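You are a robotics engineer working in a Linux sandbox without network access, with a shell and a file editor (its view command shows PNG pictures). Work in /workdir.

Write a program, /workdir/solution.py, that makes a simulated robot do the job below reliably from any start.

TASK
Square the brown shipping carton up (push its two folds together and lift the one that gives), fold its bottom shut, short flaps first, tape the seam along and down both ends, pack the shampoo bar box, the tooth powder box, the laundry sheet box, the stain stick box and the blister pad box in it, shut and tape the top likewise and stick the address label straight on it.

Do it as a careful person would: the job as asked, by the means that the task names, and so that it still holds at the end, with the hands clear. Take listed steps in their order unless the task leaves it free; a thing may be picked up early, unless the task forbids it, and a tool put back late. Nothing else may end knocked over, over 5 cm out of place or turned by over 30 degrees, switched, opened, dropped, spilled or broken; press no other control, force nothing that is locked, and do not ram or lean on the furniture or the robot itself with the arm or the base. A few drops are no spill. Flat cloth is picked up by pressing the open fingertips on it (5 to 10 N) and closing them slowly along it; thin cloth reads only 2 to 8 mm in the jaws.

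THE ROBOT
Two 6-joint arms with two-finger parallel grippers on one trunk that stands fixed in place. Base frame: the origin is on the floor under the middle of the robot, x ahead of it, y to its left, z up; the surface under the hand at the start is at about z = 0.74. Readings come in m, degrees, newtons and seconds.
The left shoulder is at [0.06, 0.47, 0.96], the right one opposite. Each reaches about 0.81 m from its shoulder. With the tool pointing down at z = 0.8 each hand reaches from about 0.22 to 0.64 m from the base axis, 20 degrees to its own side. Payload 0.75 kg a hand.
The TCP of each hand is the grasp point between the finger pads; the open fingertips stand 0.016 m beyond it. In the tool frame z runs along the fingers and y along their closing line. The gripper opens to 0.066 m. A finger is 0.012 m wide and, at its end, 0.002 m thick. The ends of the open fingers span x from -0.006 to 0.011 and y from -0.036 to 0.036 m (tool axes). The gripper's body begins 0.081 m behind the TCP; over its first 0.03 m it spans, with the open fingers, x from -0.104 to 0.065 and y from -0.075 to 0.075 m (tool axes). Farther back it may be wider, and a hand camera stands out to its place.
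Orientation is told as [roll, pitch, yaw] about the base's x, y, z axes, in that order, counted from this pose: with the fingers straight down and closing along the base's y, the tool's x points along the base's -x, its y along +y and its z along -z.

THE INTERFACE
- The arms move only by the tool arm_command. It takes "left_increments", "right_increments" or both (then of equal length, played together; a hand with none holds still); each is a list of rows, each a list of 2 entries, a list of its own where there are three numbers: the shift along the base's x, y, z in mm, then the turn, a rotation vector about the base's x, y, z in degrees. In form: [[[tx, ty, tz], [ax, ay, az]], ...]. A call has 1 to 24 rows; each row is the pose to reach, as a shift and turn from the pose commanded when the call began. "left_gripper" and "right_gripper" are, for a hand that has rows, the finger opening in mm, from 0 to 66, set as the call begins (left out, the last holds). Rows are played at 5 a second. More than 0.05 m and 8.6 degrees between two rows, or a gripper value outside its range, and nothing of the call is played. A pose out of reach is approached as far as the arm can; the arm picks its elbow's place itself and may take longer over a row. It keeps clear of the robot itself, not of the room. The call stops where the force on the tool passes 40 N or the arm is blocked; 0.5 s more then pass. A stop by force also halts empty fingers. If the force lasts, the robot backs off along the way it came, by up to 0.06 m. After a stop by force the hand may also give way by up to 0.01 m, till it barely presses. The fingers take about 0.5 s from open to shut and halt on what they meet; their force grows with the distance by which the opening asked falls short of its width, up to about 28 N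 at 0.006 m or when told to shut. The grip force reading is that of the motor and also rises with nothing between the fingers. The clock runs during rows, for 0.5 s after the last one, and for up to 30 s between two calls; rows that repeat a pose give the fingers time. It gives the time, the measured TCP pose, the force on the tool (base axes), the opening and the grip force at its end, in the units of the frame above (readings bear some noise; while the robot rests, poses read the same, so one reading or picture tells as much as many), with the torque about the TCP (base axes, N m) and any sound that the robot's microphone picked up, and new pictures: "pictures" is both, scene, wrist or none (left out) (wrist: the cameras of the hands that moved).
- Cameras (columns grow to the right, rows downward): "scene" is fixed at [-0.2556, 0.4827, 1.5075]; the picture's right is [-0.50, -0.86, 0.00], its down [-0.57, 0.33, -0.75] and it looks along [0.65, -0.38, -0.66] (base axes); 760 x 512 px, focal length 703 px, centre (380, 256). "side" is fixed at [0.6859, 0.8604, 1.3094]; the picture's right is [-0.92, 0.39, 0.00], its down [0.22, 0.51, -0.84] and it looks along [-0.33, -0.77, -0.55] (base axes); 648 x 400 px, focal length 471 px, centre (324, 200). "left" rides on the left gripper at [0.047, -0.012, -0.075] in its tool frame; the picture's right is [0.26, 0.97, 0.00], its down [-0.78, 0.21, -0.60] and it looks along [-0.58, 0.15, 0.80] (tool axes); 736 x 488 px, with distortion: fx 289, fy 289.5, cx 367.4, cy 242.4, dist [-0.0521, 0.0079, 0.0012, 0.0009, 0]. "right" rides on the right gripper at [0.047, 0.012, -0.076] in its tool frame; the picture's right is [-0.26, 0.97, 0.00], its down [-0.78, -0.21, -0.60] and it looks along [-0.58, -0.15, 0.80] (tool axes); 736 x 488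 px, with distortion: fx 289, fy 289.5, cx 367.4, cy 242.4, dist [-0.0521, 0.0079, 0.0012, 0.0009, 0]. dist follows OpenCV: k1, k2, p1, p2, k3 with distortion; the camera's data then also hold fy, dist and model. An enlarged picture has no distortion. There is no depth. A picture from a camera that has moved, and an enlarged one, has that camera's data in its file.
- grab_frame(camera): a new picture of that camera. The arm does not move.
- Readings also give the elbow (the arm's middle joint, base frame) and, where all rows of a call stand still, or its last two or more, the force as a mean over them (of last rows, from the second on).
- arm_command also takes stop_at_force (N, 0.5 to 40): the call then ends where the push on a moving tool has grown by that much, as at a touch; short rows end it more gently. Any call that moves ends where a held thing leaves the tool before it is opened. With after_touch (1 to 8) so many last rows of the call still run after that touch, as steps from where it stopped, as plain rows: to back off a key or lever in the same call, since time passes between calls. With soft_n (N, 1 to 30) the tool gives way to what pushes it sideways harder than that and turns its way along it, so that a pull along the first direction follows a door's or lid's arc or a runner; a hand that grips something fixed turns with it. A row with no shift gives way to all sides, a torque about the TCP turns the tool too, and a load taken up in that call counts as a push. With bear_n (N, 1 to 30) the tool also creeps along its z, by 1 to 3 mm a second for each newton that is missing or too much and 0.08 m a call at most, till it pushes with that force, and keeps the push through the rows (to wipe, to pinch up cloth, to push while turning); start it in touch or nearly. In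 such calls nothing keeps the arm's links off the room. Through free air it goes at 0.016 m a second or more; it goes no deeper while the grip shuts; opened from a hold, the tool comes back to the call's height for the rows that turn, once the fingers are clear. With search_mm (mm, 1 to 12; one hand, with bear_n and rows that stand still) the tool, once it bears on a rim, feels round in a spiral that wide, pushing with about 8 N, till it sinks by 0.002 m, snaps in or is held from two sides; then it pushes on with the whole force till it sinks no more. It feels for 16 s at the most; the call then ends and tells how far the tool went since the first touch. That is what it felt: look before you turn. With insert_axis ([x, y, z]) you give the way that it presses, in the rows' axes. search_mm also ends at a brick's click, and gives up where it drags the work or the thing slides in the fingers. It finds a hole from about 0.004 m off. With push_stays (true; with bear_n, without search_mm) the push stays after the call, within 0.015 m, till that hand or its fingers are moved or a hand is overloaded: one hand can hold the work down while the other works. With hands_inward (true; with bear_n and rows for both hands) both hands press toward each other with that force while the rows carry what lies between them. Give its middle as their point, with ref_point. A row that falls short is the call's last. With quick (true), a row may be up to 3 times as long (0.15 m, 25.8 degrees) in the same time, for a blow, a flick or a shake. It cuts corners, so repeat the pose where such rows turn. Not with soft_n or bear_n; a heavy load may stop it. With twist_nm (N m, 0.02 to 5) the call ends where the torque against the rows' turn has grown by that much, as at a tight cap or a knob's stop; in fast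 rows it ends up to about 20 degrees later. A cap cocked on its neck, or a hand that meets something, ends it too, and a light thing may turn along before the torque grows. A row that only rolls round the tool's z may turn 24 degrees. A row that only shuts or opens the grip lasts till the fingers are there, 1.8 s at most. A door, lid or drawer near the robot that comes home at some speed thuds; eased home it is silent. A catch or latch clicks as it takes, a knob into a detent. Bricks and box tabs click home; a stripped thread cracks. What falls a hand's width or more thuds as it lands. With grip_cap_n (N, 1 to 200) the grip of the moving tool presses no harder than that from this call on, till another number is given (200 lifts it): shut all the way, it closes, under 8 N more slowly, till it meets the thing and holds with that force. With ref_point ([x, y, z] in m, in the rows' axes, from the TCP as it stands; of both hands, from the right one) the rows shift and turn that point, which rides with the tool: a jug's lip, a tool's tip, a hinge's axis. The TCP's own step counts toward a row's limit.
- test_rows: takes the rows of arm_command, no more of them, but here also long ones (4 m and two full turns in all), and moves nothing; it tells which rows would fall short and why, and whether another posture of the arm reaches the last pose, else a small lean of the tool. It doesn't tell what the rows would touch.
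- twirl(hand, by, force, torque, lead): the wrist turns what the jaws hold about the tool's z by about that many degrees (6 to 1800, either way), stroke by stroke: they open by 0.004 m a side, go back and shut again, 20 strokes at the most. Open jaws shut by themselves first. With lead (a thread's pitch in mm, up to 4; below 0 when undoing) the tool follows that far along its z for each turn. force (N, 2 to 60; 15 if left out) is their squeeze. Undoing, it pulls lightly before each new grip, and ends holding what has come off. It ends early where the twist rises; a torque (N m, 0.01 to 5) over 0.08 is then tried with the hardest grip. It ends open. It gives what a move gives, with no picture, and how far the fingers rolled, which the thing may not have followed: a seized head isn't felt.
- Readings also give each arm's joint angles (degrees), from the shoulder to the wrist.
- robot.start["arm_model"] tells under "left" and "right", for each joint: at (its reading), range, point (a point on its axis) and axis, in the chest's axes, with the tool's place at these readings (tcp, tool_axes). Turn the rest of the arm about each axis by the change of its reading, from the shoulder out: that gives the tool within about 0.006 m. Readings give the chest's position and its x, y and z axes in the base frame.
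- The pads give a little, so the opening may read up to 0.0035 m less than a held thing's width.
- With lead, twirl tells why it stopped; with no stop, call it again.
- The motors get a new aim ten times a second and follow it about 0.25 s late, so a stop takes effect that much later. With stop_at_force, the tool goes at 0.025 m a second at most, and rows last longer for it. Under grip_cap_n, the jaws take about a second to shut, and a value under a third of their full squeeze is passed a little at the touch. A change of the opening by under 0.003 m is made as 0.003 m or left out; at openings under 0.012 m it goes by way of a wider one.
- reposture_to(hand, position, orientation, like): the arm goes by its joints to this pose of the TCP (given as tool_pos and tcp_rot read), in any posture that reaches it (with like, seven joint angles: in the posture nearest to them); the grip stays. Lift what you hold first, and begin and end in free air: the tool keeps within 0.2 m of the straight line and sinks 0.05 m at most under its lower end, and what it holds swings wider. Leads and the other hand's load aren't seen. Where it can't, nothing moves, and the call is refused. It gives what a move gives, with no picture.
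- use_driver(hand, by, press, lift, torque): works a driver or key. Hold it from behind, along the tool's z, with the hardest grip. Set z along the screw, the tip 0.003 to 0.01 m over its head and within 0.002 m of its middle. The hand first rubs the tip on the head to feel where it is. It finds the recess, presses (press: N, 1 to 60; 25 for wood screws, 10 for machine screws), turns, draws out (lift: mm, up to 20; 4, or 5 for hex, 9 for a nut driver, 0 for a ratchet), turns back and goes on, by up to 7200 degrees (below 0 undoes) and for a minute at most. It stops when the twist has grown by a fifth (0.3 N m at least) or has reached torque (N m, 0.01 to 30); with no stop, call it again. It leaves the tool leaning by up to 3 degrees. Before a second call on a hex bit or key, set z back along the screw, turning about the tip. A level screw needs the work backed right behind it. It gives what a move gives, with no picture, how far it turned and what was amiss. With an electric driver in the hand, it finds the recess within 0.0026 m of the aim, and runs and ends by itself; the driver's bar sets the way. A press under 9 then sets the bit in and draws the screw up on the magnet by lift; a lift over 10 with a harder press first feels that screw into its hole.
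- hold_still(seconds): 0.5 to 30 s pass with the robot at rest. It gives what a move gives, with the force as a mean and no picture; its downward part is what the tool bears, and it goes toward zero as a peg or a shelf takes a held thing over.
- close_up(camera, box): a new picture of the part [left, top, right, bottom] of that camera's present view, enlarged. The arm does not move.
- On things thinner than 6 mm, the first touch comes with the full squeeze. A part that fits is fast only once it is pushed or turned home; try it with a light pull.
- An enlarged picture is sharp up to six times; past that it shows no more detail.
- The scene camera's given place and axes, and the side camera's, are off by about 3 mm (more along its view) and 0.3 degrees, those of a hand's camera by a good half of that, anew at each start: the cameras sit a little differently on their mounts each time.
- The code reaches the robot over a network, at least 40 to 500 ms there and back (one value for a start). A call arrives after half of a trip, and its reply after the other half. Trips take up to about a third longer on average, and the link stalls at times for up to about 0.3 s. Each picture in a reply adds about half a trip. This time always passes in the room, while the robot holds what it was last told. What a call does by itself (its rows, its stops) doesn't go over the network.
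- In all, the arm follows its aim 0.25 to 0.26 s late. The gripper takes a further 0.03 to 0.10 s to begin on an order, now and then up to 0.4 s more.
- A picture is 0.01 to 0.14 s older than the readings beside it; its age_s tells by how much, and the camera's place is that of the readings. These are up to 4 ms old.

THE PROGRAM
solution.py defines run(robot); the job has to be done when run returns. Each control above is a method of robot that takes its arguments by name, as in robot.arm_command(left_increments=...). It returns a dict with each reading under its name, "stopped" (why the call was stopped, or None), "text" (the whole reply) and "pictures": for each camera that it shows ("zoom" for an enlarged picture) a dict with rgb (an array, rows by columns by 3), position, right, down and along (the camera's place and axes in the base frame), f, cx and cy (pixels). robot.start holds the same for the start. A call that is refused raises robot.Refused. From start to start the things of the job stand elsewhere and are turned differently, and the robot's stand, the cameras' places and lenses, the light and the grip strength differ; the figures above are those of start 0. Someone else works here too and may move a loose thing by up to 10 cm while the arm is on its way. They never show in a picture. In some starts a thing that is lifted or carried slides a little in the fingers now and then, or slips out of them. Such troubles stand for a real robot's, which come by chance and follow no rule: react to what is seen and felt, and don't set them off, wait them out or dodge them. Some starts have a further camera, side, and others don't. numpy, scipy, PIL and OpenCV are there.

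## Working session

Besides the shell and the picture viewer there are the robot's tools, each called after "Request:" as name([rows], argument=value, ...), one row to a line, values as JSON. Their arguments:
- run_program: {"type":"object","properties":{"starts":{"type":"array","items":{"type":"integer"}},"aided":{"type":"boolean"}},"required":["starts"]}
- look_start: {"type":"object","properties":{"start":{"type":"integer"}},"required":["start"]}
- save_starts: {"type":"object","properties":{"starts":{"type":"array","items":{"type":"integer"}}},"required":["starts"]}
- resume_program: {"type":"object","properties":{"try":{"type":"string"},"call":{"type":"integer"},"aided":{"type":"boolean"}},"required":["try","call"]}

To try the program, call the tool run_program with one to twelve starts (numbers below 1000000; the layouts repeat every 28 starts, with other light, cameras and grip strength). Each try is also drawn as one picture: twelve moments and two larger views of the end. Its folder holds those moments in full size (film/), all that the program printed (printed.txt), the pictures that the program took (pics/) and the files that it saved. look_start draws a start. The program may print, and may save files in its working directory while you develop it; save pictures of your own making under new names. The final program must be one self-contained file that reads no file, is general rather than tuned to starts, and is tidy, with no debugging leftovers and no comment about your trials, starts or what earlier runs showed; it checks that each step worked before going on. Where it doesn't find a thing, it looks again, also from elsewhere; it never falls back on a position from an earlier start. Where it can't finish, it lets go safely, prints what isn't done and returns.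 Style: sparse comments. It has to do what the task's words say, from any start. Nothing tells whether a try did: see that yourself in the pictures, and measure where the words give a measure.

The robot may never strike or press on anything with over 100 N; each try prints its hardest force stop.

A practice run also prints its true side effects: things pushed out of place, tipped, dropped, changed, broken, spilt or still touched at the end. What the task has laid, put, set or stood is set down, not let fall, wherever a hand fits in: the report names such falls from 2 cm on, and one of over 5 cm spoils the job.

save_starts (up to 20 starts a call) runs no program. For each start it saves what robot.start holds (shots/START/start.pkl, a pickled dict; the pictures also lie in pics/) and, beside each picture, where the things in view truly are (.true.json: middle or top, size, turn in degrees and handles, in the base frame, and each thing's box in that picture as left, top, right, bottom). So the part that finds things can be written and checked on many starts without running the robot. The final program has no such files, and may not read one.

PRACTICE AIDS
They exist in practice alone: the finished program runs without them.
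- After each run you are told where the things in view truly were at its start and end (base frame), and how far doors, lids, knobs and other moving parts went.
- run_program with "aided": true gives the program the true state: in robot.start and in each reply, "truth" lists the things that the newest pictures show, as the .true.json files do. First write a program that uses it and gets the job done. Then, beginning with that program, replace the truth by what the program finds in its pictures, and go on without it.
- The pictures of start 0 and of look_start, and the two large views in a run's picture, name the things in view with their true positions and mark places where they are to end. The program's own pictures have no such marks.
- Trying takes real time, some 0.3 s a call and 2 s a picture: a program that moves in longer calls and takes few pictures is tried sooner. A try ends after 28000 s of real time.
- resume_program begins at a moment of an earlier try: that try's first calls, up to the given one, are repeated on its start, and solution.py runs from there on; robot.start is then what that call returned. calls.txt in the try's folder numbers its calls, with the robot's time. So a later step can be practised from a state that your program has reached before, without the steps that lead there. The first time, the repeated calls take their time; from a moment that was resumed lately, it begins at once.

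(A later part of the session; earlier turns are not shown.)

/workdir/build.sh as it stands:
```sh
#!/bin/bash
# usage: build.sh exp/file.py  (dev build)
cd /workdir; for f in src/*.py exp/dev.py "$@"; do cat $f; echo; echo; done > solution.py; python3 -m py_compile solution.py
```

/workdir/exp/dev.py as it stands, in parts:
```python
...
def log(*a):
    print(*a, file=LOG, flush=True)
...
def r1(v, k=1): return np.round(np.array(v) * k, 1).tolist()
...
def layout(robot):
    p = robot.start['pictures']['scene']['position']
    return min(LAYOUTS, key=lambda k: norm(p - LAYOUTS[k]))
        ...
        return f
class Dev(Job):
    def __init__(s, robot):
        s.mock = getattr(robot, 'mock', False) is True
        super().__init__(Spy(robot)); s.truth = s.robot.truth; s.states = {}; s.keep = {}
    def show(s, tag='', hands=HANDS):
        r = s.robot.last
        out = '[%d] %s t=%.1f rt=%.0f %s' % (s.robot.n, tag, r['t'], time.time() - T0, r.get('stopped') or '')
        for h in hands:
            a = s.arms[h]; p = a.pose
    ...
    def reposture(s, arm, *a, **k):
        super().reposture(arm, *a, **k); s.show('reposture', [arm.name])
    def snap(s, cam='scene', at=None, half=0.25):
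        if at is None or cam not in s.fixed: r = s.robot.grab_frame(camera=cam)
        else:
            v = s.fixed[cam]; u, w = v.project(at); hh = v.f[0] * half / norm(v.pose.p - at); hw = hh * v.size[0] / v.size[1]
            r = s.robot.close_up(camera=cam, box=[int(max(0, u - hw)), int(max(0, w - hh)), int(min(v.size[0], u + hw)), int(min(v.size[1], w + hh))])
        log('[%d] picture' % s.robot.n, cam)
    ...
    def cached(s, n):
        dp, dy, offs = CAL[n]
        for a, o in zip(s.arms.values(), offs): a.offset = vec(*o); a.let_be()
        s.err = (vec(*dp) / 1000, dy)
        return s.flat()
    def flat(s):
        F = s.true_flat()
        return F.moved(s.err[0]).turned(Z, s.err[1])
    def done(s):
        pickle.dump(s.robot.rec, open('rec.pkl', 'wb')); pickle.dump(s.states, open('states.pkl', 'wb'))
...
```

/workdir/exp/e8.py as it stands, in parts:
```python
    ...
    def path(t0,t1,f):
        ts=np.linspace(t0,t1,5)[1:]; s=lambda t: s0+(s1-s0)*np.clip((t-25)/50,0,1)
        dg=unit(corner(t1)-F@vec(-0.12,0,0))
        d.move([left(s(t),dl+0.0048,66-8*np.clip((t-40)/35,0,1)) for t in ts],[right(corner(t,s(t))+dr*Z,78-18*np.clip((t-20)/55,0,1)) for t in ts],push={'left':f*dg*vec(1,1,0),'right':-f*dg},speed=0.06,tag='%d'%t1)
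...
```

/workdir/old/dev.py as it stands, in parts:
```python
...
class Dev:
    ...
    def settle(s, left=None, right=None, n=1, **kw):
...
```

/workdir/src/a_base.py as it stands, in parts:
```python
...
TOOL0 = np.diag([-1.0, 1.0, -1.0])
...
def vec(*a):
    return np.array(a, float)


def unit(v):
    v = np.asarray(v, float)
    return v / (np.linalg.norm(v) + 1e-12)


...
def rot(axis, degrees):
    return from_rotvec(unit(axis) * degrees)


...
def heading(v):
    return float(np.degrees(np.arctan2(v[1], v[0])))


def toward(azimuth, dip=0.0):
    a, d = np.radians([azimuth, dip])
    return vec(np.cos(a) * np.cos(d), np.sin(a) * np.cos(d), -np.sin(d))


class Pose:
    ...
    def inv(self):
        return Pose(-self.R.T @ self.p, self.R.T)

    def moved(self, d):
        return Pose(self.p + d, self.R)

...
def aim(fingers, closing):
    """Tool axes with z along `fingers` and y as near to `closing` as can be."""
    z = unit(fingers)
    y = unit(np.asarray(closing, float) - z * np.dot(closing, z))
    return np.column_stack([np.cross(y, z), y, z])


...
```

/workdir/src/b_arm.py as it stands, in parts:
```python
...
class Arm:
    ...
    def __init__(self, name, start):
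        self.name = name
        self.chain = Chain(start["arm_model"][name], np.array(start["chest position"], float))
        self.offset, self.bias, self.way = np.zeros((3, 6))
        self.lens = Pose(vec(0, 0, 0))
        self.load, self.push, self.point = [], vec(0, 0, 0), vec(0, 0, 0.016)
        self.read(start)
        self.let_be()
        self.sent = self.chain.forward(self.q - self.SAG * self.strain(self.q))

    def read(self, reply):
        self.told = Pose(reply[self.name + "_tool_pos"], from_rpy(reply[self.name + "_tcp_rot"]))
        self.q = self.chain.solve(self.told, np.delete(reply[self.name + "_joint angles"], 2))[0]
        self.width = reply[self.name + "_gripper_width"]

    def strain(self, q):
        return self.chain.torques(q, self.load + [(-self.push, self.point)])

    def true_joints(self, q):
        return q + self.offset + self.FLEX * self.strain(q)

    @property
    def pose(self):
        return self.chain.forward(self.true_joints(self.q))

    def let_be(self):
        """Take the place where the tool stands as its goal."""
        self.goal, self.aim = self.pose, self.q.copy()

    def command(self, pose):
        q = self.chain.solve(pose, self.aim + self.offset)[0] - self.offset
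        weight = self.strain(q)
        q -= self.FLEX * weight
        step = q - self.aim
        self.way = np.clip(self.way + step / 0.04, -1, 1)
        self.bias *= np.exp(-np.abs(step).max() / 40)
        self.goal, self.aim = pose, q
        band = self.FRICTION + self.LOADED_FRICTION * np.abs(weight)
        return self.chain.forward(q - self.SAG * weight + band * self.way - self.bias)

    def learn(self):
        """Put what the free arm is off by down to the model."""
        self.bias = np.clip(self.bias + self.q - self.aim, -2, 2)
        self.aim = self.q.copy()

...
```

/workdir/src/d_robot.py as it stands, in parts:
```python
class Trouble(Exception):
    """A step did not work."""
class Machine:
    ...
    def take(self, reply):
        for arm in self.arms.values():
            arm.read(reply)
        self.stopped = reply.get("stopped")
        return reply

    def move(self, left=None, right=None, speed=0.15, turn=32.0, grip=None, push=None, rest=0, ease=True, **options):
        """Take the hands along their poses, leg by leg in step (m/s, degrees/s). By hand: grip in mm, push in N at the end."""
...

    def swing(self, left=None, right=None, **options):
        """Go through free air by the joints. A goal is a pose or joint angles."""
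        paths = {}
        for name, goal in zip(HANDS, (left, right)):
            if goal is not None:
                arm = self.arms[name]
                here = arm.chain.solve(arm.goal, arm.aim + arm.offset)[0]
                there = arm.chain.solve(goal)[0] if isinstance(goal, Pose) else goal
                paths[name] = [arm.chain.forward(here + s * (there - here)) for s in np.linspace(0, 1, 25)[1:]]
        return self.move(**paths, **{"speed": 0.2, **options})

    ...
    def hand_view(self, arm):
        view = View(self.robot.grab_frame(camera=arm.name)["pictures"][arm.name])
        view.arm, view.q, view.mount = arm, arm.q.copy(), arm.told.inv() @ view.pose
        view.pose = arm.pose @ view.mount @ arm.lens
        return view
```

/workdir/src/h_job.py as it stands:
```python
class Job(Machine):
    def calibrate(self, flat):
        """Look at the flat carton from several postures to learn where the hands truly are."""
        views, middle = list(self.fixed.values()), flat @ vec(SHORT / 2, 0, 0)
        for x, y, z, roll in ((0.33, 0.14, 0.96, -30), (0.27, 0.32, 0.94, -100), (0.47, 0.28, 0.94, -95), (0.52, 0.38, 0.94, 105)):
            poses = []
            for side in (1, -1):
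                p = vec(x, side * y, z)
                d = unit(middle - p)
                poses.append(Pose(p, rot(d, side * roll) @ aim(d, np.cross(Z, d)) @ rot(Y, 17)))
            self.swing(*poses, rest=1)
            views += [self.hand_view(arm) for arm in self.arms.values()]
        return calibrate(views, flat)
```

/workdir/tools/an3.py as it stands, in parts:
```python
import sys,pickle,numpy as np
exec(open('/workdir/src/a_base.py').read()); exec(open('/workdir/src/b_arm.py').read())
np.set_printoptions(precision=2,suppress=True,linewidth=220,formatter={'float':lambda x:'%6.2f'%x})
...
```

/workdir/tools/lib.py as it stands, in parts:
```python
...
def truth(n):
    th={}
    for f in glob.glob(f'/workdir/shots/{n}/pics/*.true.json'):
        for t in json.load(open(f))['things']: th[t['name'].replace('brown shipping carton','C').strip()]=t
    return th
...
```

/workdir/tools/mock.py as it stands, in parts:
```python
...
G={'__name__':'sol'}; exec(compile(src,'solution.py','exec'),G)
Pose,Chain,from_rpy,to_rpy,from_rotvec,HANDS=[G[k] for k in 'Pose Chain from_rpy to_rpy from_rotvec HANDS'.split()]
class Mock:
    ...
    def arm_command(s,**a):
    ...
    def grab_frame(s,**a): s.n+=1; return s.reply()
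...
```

View /workdir/view/m.png

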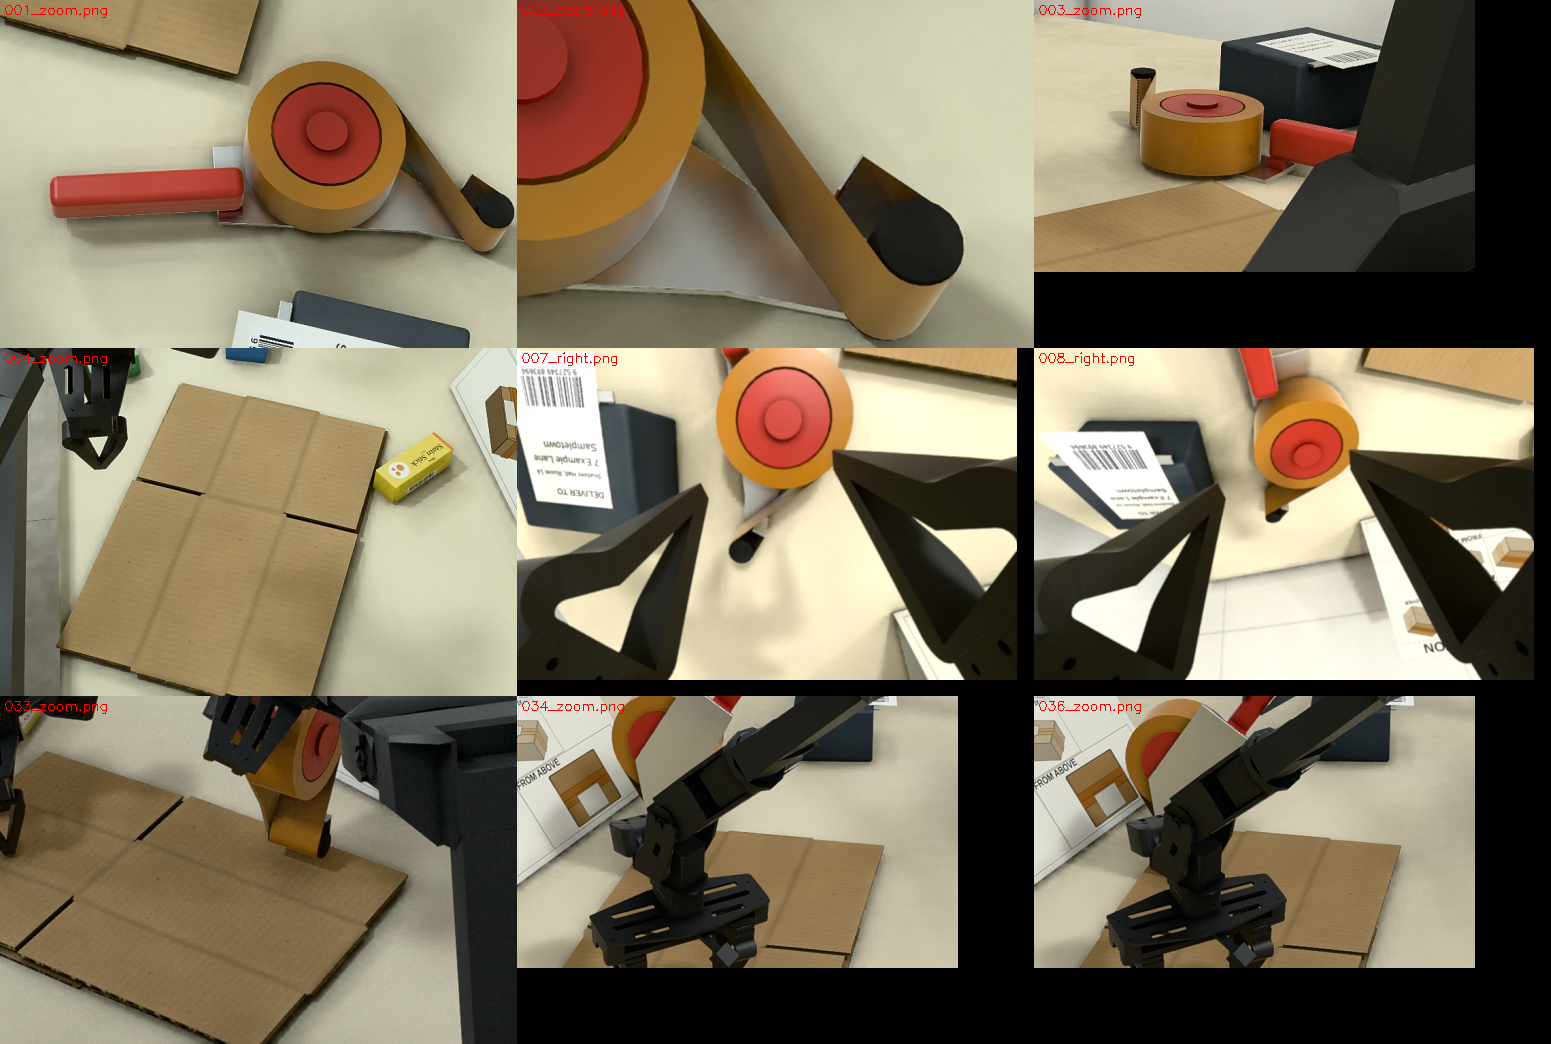

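```bash
cd /workdir; python3 - <<'E'
s=open('src/b_arm.py').read()
s=s.replace("self.offset, self.bias, self.way = np.zeros((3, 6))","self.offset, self.drift, self.bias, self.way = np.zeros((4, 6))")
s=s.replace("band * self.way - self.bias)","band * self.way - self.drift - self.bias)")
s=s.replace("""        self.bias = np.clip(self.bias + self.q - self.aim, -2, 2)
""","""        off = np.clip(self.q - self.aim, -1, 1)
        self.drift, self.bias = np.clip(self.drift + 0.35 * off, -1, 1), np.clip(self.bias + 0.65 * off, -1, 1)
""")
s=s.replace("""    @property
    def lag(self):""","""    @property
    def tip(self):
        return self.pose @ self.point

    @property
    def lag(self):""")
open('src/b_arm.py','w').write(s)
s=open('src/d_robot.py').read()
s=s.replace("""    def swing(self""","""    def feel(self, *arms, way=-Z, first=0.006, reach=0.02, step=0.003):
        \"\"\"Step the hands on until each is held up. Gives how far each got, or None where it met nothing.\"\"\"
        start = {arm: arm.goal for arm in arms}
        got = dict.fromkeys(arms)
        for far in np.arange(first, reach + step / 2, step):
            free = [arm for arm in arms if got[arm] is None]
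            if free:
                whole = self.move(**{arm.name: start[arm].moved(far * way) for arm in free}, speed=0.025)
                for arm in free:
                    gone = (arm.tip - start[arm] @ arm.point) @ way
                    if far - gone > 0.0028 or not whole:
                        got[arm] = gone
        return [got[arm] for arm in arms]

    def swing(self""")
open('src/d_robot.py','w').write(s)
s=open('src/h_job.py').read()
s=s.replace("""            views += [self.hand_view(arm) for arm in self.arms.values()]
""","""            for arm in self.arms.values():
                arm.learn()
                views.append(self.hand_view(arm))
""")
open('src/h_job.py','w').write(s)
E
python3 - <<'E'
import sys; sys.path.insert(0,'/workdir/tools')
from lib import *
import re
# residuals of free moves in logs: mean z error per arm
for f in sorted(glob.glob('/workdir/runs/01[578]*/log.txt')):
    L=[l for l in open(f) if re.match(r'\[(1|4|7|11|15)\]  t',l)][:4]
    z=[[float(m.split()[2]) for m in re.findall(r'd=\[([^\]]*)\]',l)] for l in L]
    z=[x for x in z if len(x)==2]; print(f.split('/')[-2],np.mean(z,0))
E
```

```text
015_start2 [-0.45 -3.03]
015_start22 [-1.  -2.4]
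015_start26 [-0.6 -3.5]
015_start5 [-1.65 -2.6 ]
017_start12 [-0.78 -2.9 ]
017_start21 [-0.98 -2.45]
017_start5 [-1.35 -2.6 ]
017_start9 [-0.38 -2.85]
018_start12 [-0.83 -2.03]
018_start22 [-1.2  -2.95]
018_start5 [-0.9  -2.23]
018_start9 [-0.5 -1.7]
```

```bash
cd /workdir; cat > src/f_carton.py <<'E'
TABLE = 0.74
LONG, SHORT, CARD = 0.24, 0.17, 0.0035
HALF_LONG, HALF_SHORT, FLAP = 0.051, 0.047, 0.086
HALF = 0.1366
E
cat > src/i_square.py <<'E'
def hand(azimuth, dip, roll=0.0):
    """Tool axes for fingers pointing that way. Roll 0: jaws level, camera mount up; 180: mount down."""
    z = toward(azimuth, dip)
    return rot(z, roll) @ aim(z, toward(azimuth + 90))


def tip_at(p, R, x=0.0025, y=0.0):
    return Pose(p - R @ vec(x, y, 0.016), R)


def sincos(degrees):
    return np.sin(np.radians(degrees)), np.cos(np.radians(degrees))


class Squaring(Job):
    def square(self, flat, over=135):
        left, right = self.left, self.right
        e, yaw, jaws = flat.R[:, 0], heading(flat.R[:, 0]), 0.022
        left.point, right.point = vec(0.0075, 0, 0.016), vec(0.0025, jaws / 2, 0.016)
        stop = lambda p, dip=66: tip_at(p, hand(yaw, dip, 180), 0.0075)
        hook = lambda p, dip=76: tip_at(p, hand(yaw + 180, dip, 90), 0.0025, jaws / 2)
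        arc = lambda angle: SHORT * (sincos(angle)[1] * e + sincos(angle)[0] * Z)
        heel, toe = flat @ vec(-LONG / 2, 0, 0.0041), flat @ vec(LONG / 2 + SHORT, 0, 0.002)
        self.swing(stop(heel - 0.012 * e + 0.09 * Z), hook(toe + 0.006 * e + 0.09 * Z), grip={"left": 60, "right": 1000 * jaws})
        self.move(stop(heel - 0.012 * e + 0.012 * Z), hook(toe + 0.006 * e + 0.018 * Z), speed=0.1)
        self.settle(left, right, within=0.002, tries=1)
        self.feel(left, right, first=0.012, reach=0.03)
        heel[2], toe[2] = left.tip[2], right.tip[2] + 0.0066
        log('touch', r1([heel[2] - TABLE - 0.0041, toe[2] - TABLE - 0.0086], 1000))
        self.move(stop(heel - 0.012 * e + 0.0015 * Z), hook(toe + 0.006 * e), speed=0.03)
        self.settle(right, within=0.0007, tries=1)
        self.move(stop(heel + 0.0007 * Z), hook(toe), speed=0.02)
        self.move(push={"left": 7 * e - 2 * Z, "right": -7 * e})
        log('heights', r1([left.tip[2] - heel[2] + 0.0041, right.tip[2] - toe[2] + 0.0086], 1000))
        span = (right.tip - left.tip) @ e
        self.move(right=hook(toe + arc(10) - arc(2)), speed=0.04, push={"left": 11 * e - 2 * Z, "right": -11 * e})
        self.move(right=hook(toe + arc(21) - arc(2)), speed=0.05, push={"left": 8 * e - 2 * Z, "right": -8 * e})
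        shrunk = span - (right.tip - left.tip) @ e
        log('shrunk', r1(shrunk, 1000))
        if not 0.008 < shrunk < 0.02 and not self.mock:
            raise Trouble("the carton did not open")
        shift = ((left.tip - heel) @ e) * e
        heel, pivot = heel + shift + 0.0007 * Z, toe + shift - arc(2)
        slide = np.clip((pivot[1] + 0.12) / -e[1], 0, 0.125)
        slid = lambda angle: min(slide, (arc(21) - arc(angle)) @ e) * e
        for angles, force in ((np.linspace(21, 45, 5), 4), (np.linspace(45, 78, 7), 3)):
            line = unit(pivot + arc(angles[-1]) - heel)
            self.move([stop(heel + slid(t), np.interp(t, [40, 78], [66, 61])) for t in angles[1:]],
                      [hook(pivot + slid(t) + arc(t), np.interp(t, [21, 78], [76, 70])) for t in angles[1:]],
                      speed=0.07, push={"left": force * e, "right": -force * line})
        angle = np.degrees(np.arccos((SHORT + (right.tip - left.tip) @ e - span) / SHORT))
        log('angle', r1(angle))
        self.move(push={"right": -1.5 * e})
        self.feel(right, first=0.003, reach=0.015)
        pivot = right.tip - arc(angle) - 0.003 * Z
        away = left.goal.moved(-0.012 * e)
        self.move([away], [hook(pivot + arc(angle + 4), 70)], speed=0.03, push={"left": 0})
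        self.move(away.moved(-0.22 * away.R[:, 2]))
        for t0, t1 in ((angle + 4, 100), (100, 115), (115, over)):
            self.move(right=[hook(pivot + arc(t), 70) for t in np.linspace(t0, t1, 5)[1:]], speed=0.06)
        self.move(right=[hook(pivot + arc(t) * (1 + (over - t) / 500), 70) for t in np.linspace(over, 95, 7)[1:]], speed=0.06, push={"right": 0})
        self.move(right=right.goal.moved(0.03 * Z + 0.03 * e))

    def stand(self, tube, place):
        """Take the lying tube by its short walls and stand it on its top flaps. Its z is toward the bottom flaps."""
        arms, e = (self.left, self.right), tube.R[:, 0]
        yaw = heading(e)

        def grips(box, dip, out=0.0):
            return [box @ tube.inv() @ tip_at(tube.p + s * (LONG / 2 + CARD + out) * e, hand(yaw + 90 + 90 * s, dip), -0.0025) for s in (-1, 1)]

        for arm in arms:
            arm.point = vec(-0.0025, 0, 0.016)
        self.swing(*[g.moved(0.12 * Z) for g in grips(tube, 25, 0.04)], grip={"left": 60, "right": 60})
        self.move(*grips(tube, 25, 0.025))
        self.move(*grips(tube, 25), speed=0.05)
        self.move(push={"left": 7 * e, "right": -7 * e})
        paths = []
        for s in np.linspace(0, 1, 7):
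            sin, cos = sincos(90 * s)
            p = tube.p + s * (place - tube.p)
            p[2] = TABLE + (SHORT / 2 + CARD) * cos + HALF * sin + 0.03
            box = Pose(p, rot(e, -90 * s) @ tube.R)
            paths.append(grips(box, 25 * (1 - s)))
        self.move(*zip(*paths), speed=0.1, turn=28)
        box = box.moved(-0.0315 * Z)
        self.move(*grips(box, 0), speed=0.04)
        self.move(push={"left": 0, "right": 0})
        self.move(*grips(box, 0, 0.04), speed=0.08)
        return box
E
cat > exp/e10.py <<'E'
def t_box(d):
    """centre, x along long walls, y front to back wall, z toward the bottom flaps"""
    T=d.truth; c=lambda k: np.array(T[k]['centre'])
    f,b=c('C'),c('C back wall'); z=np.array(T['C left wall']['axis'],float); z=unit(z)
    x=unit(c('C front bottom flap')*0+np.array(T['C front bottom flap']['axis'],float)) if 'C front bottom flap' in T else unit(T['C back bottom flap']['axis'])
    y=np.cross(z,x)
    if y@(b-f)<0: x,y=-x,-y
    return Pose((f+b)/2,aim(z,y))
def seen(d):
    d.robot.grab_frame(camera='scene'); d.robot.grab_frame(camera='side')
    d.robot.arm_command(left_increments=[[[0,0,0],[0,0,0]]],pictures='both') if False else None
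def fold_test(d,box):
    yaw=heading(box.R[:,0]); e=box.R[:,0]; y=box.R[:,1]; base=Pose(box.p,rot(Z,yaw))
    def short(phi,r=0.05,out=0.0):
        sin,cos=sincos(phi); dip=np.interp(phi,[0,90,135],[58,68,76])
        return [tip_at(base@vec(s*(0.12-r*sin+(CARD+out)*cos),0,HALF_SHORT+r*cos+(CARD+out)*sin),hand(yaw+90+90*s,dip,180),np.interp(phi,[0,40,90],[0.0075,0.0075,-0.0025])) for s in(-1,1)]
    up=[a.goal.moved(0.06*Z+s*0.03*e) for a,s in((d.left,-1),(d.right,1))]
    d.move(*up,grip={'left':40,'right':40})
    d.swing(*short(0,out=0.04),turn=45)
    last=0
    for top in(95,115,135):
        d.move(*zip(*[short(p) for p in np.linspace(last,top,9)]),speed=0.07,tag='short %d'%top)
        last=top-70
        d.move(*zip(*[short(p) for p in np.linspace(top,last,6)[1:]]),speed=0.09,tag='back')
    d.snap('scene',box.p,0.25)
    d.move(*[p.moved(0.09*Z) for p in short(last)],grip={'left':0,'right':0})
    def long(phi,r=0.068,out=0.0,dz=0):
        sin,cos=sincos(phi); side={-1:1,1:-1}
        return [tip_at(base@vec(s*0.05,side[s]*(0.085-r*sin+(CARD+out+0.002)*cos),dz+HALF_LONG+r*cos+(CARD+out)*sin),hand(yaw+90+90*s,55,180),-0.0025) for s in(-1,1)]
    d.move(*long(0,out=0.02,dz=0.05)); d.move(*long(0,out=0.02))
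    d.move(*zip(*[long(p) for p in np.linspace(0,92,9)]),speed=0.07,tag='long'); d.snap('scene',box.p,0.25)
    d.move(*zip(*[long(p) for p in np.linspace(92,10,9)]),speed=0.09,tag='back'); d.snap('scene',box.p,0.25); d.snap('side',box.p,0.25)
ROLLER=vec(0.1415,-0.0505,0)
def gun_at(p,s,pitch):
    t=toward(s); R=np.column_stack([-Z,-t,np.cross(Z,t)]); R=rot(np.cross(Z,t),90-pitch)@R
    return Pose(p-R@ROLLER,R)
def taping(d,F,pitches):
    L,Rt=d.left,d.right
    hold=tip_at(F@vec(-0.08,0,0.008),hand(-70,70))
    d.swing(hold.moved(0.1*Z),Pose([0.4,-0.3,1.0],TOOL0)); d.robot.grab_frame(camera='right')
    t=d.truth['red tape gun'] if not d.mock else dict(centre=[0.45,-0.27],yaw=5); G=Pose([*t['centre'][:2],0.769],rot(Z,t['yaw'])).moved(d.err[0])
    grasp=lambda al: Pose([-0.075,-0.019,-0.003],aim(vec(np.cos(np.radians(al)),0,-np.sin(np.radians(al))),Y))
    P=G@grasp(48); g=grasp(32)
    d.reposture(Rt,P.moved(0.13*Z))
    d.move(hold.moved(0.01*Z),P.moved(0.03*Z)); d.settle(Rt,tries=1)
    d.move(hold.moved(-0.004*Z),P,speed=0.05)
    d.move(grip={'right':0},rest=3)
    Rt.load=[(-3.4*Z,g.inv()@vec(0.02,0,0))]
    d.move(right=P.moved(0.2*Z),speed=0.1,tag='lift')
    o=F@vec(0.26,0.04,0); s=140; t=toward(s)
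    T=lambda u,h,pitch: gun_at(o+u*t+(0.013+0.012+h)*Z,s,pitch)@g
    def look(): d.snap('scene',o+0.06*t+0.05*Z,0.13); d.snap('side',o+0.06*t+0.05*Z,0.13)
    p=pitches[0]
    d.reposture(Rt,T(0,0.08,p)); d.move(right=T(0,0.02,p)); d.snap('right')
    d.move(right=T(0,-0.022,p),speed=0.03,rest=3,tag='press'); look()
    d.move(right=T(0.05,-0.022,p),speed=0.04,tag='roll'); look()
    p=pitches[1]
    d.move(right=T(0.09,-0.016,p),speed=0.04,tag='roll'); look()
    d.move(right=T(0.10,0.02,p),speed=0.04,tag='raise'); look(); d.snap('right')
    d.move(right=T(0.11,0.07,p),speed=0.04,tag='raise'); look()
def run(robot):
    d=Dev(robot); n=layout(robot); log(time.strftime('%H:%M:%S'),n)
    try:
        F=d.cached(n)
        if n in(23,2): return taping(d,F,{23:(18,45),2:(40,70)}[n])
        d.square(F,{22:128,5:140,9:134,26:146}[n])
        d.move(right=d.right.goal.moved(0.06*F.R[:,0]),rest=2,tag='squared'); seen(d)
        if d.mock: tube=Pose(F@vec(0.08,0,0.0885),np.column_stack([F.R[:,0],Z,-F.R[:,1]]))
        else:
            if not 60<d.theta<120: return
            tube=t_box(d).moved(d.err[0])
        box=d.stand(tube,vec(0.40,0.02,0)); seen(d)
        if not d.mock: box=t_box(d).moved(d.err[0]); log('box',box.p,box.R.ravel())
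        fold_test(d,box)
    finally: d.done()
E
python3 - <<'E'
s=open('/workdir/exp/dev.py').read()
s=s.replace("class Dev(Job):","class Dev(Squaring):")
s=s.replace("        s.err = ","        s.left.drift[1], s.right.drift[1] = 0.13, 0.38\n        s.err = ")
open('/workdir/exp/dev.py','w').write(s)
E
./build.sh exp/e10.py; python3 tools/mock.py 22 5 9 26 23 2; python3 - <<'E'
import sys; sys.path.insert(0,'/workdir/tools')
from lib import *
print(hand(-90,66,180)[:,0], hand(90,76,90)[:,0], hand(90,76,90)[:,1], hand(0,30)[:,0])
E
```

```text
start 22 calls 62 t 96
start 5 calls 62 t 97
call 56 row 4 left ['limit 0 q=[ 32.  51.  14.  28.  95. 124.]']
start 9 calls 62 t 97
call 56 row 4 left ['limit 0 q=[ 32.  52.  12.  29.  97. 123.]']
start 26 calls 62 t 98
start 23 calls 27 t 31
start 2 calls 27 t 32
[ 0.   -0.91  0.41] [-1. -0. -0.] [-0.    0.97  0.24] [-0.5   0.   -0.87]
```

```bash
cd /workdir; ls; wc -l src/*.py exp/*.py tools/*; cat src/i_square.py
```

```text
__pycache__
build.sh
exp
old
pics
runs
shots
solution.py
src
start0
tools
view
   89 src/a_base.py
  127 src/b_arm.py
   39 src/c_cam.py
  109 src/d_robot.py
   42 src/e_fit.py
    4 src/f_carton.py
   50 src/g_calib.py
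   15 src/h_job.py
   90 src/i_square.py
   97 exp/dev.py
   17 exp/e1.py
   75 exp/e10.py
   22 exp/e2.py
   48 exp/e3.py
   40 exp/e4.py
   60 exp/e5.py
   58 exp/e6.py
   57 exp/e7.py
   59 exp/e8.py
   10 exp/e8a.py
   36 exp/e9.py
    1 exp/state.py
   14 tools/an1.py
   34 tools/an2.py
   45 tools/an3.py
   44 tools/an4.py
   32 tools/an5.py
   77 tools/an6.py
   31 tools/an7.py
    8 tools/ckpt.py
   51 tools/d_cal.py
   32 tools/d_gun.py
    5 tools/d_gun2.py
    2 tools/last.sh
   10 tools/layouts.py
   13 tools/layouts2.py
    3 tools/lg.sh
   28 tools/lib.py
   61 tools/mock.py
   14 tools/mont.py
   11 tools/pics.py
   26 tools/servo2.py
    3 tools/st.sh
   19 tools/stiff.py
   25 tools/t_cal.py
   11 tools/t_ik.py
    9 tools/tri.py
 1753 total
def hand(azimuth, dip, roll=0.0):
    """Tool axes for fingers pointing that way. Roll 0: jaws level, camera mount up; 180: mount down."""
    z = toward(azimuth, dip)
    return rot(z, roll) @ aim(z, toward(azimuth + 90))


def tip_at(p, R, x=0.0025, y=0.0):
    return Pose(p - R @ vec(x, y, 0.016), R)


def sincos(degrees):
    return np.sin(np.radians(degrees)), np.cos(np.radians(degrees))


class Squaring(Job):
    def square(self, flat, over=135):
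        left, right = self.left, self.right
        e, yaw, jaws = flat.R[:, 0], heading(flat.R[:, 0]), 0.022
        left.point, right.point = vec(0.0075, 0, 0.016), vec(0.0025, jaws / 2, 0.016)
        stop = lambda p, dip=66: tip_at(p, hand(yaw, dip, 180), 0.0075)
        hook = lambda p, dip=76: tip_at(p, hand(yaw + 180, dip, 90), 0.0025, jaws / 2)
        arc = lambda angle: SHORT * (sincos(angle)[1] * e + sincos(angle)[0] * Z)
        heel, toe = flat @ vec(-LONG / 2, 0, 0.0041), flat @ vec(LONG / 2 + SHORT, 0, 0.002)
        self.swing(stop(heel - 0.012 * e + 0.09 * Z), hook(toe + 0.006 * e + 0.09 * Z), grip={"left": 60, "right": 1000 * jaws})
        self.move(stop(heel - 0.012 * e + 0.012 * Z), hook(toe + 0.006 * e + 0.018 * Z), speed=0.1)
        self.settle(left, right, within=0.002, tries=1)
        self.feel(left, right, first=0.012, reach=0.03)
        heel[2], toe[2] = left.tip[2], right.tip[2] + 0.0066
        log('touch', r1([heel[2] - TABLE - 0.0041, toe[2] - TABLE - 0.0086], 1000))
        self.move(stop(heel - 0.012 * e + 0.0015 * Z), hook(toe + 0.006 * e), speed=0.03)
        self.settle(right, within=0.0007, tries=1)
        self.move(stop(heel + 0.0007 * Z), hook(toe), speed=0.02)
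        self.move(push={"left": 7 * e - 2 * Z, "right": -7 * e})
        log('heights', r1([left.tip[2] - heel[2] + 0.0041, right.tip[2] - toe[2] + 0.0086], 1000))
        span = (right.tip - left.tip) @ e
        self.move(right=hook(toe + arc(10) - arc(2)), speed=0.04, push={"left": 11 * e - 2 * Z, "right": -11 * e})
        self.move(right=hook(toe + arc(21) - arc(2)), speed=0.05, push={"left": 8 * e - 2 * Z, "right": -8 * e})
        shrunk = span - (right.tip - left.tip) @ e
        log('shrunk', r1(shrunk, 1000))
        if not 0.008 < shrunk < 0.02 and not self.mock:
            raise Trouble("the carton did not open")
        shift = ((left.tip - heel) @ e) * e
        heel, pivot = heel + shift + 0.0007 * Z, toe + shift - arc(2)
        slide = np.clip((pivot[1] + 0.12) / -e[1], 0, 0.125)
        slid = lambda angle: min(slide, (arc(21) - arc(angle)) @ e) * e
        for angles, force in ((np.linspace(21, 45, 5), 4), (np.linspace(45, 78, 7), 3)):
            line = unit(pivot + arc(angles[-1]) - heel)
            self.move([stop(heel + slid(t), np.interp(t, [40, 78], [66, 61])) for t in angles[1:]],
                      [hook(pivot + slid(t) + arc(t), np.interp(t, [21, 78], [76, 70])) for t in angles[1:]],
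                      speed=0.07, push={"left": force * e, "right": -force * line})
        angle = np.degrees(np.arccos((SHORT + (right.tip - left.tip) @ e - span) / SHORT))
        log('angle', r1(angle))
        self.move(push={"right": -1.5 * e})
        self.feel(right, first=0.003, reach=0.015)
        pivot = right.tip - arc(angle) - 0.003 * Z
        away = left.goal.moved(-0.012 * e)
        self.move([away], [hook(pivot + arc(angle + 4), 70)], speed=0.03, push={"left": 0})
        self.move(away.moved(-0.22 * away.R[:, 2]))
        for t0, t1 in ((angle + 4, 100), (100, 115), (115, over)):
            self.move(right=[hook(pivot + arc(t), 70) for t in np.linspace(t0, t1, 5)[1:]], speed=0.06)
        self.move(right=[hook(pivot + arc(t) * (1 + (over - t) / 500), 70) for t in np.linspace(over, 95, 7)[1:]], speed=0.06, push={"right": 0})
        self.move(right=right.goal.moved(0.03 * Z + 0.03 * e))

    def stand(self, tube, place):
        """Take the lying tube by its short walls and stand it on its top flaps. Its z is toward the bottom flaps."""
        arms, e = (self.left, self.right), tube.R[:, 0]
        yaw = heading(e)

        def grips(box, dip, out=0.0):
            return [box @ tube.inv() @ tip_at(tube.p + s * (LONG / 2 + CARD + out) * e, hand(yaw + 90 + 90 * s, dip), -0.0025) for s in (-1, 1)]

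        for arm in arms:
            arm.point = vec(-0.0025, 0, 0.016)
        self.swing(*[g.moved(0.12 * Z) for g in grips(tube, 25, 0.04)], grip={"left": 60, "right": 60})
        self.move(*grips(tube, 25, 0.025))
        self.move(*grips(tube, 25), speed=0.05)
        self.move(push={"left": 7 * e, "right": -7 * e})
        paths = []
        for s in np.linspace(0, 1, 7):
            sin, cos = sincos(90 * s)
            p = tube.p + s * (place - tube.p)
            p[2] = TABLE + (SHORT / 2 + CARD) * cos + HALF * sin + 0.03
            box = Pose(p, rot(e, -90 * s) @ tube.R)
            paths.append(grips(box, 25 * (1 - s)))
        self.move(*zip(*paths), speed=0.1, turn=28)
        box = box.moved(-0.0315 * Z)
        self.move(*grips(box, 0), speed=0.04)
        self.move(push={"left": 0, "right": 0})
        self.move(*grips(box, 0, 0.04), speed=0.08)
        return box
```

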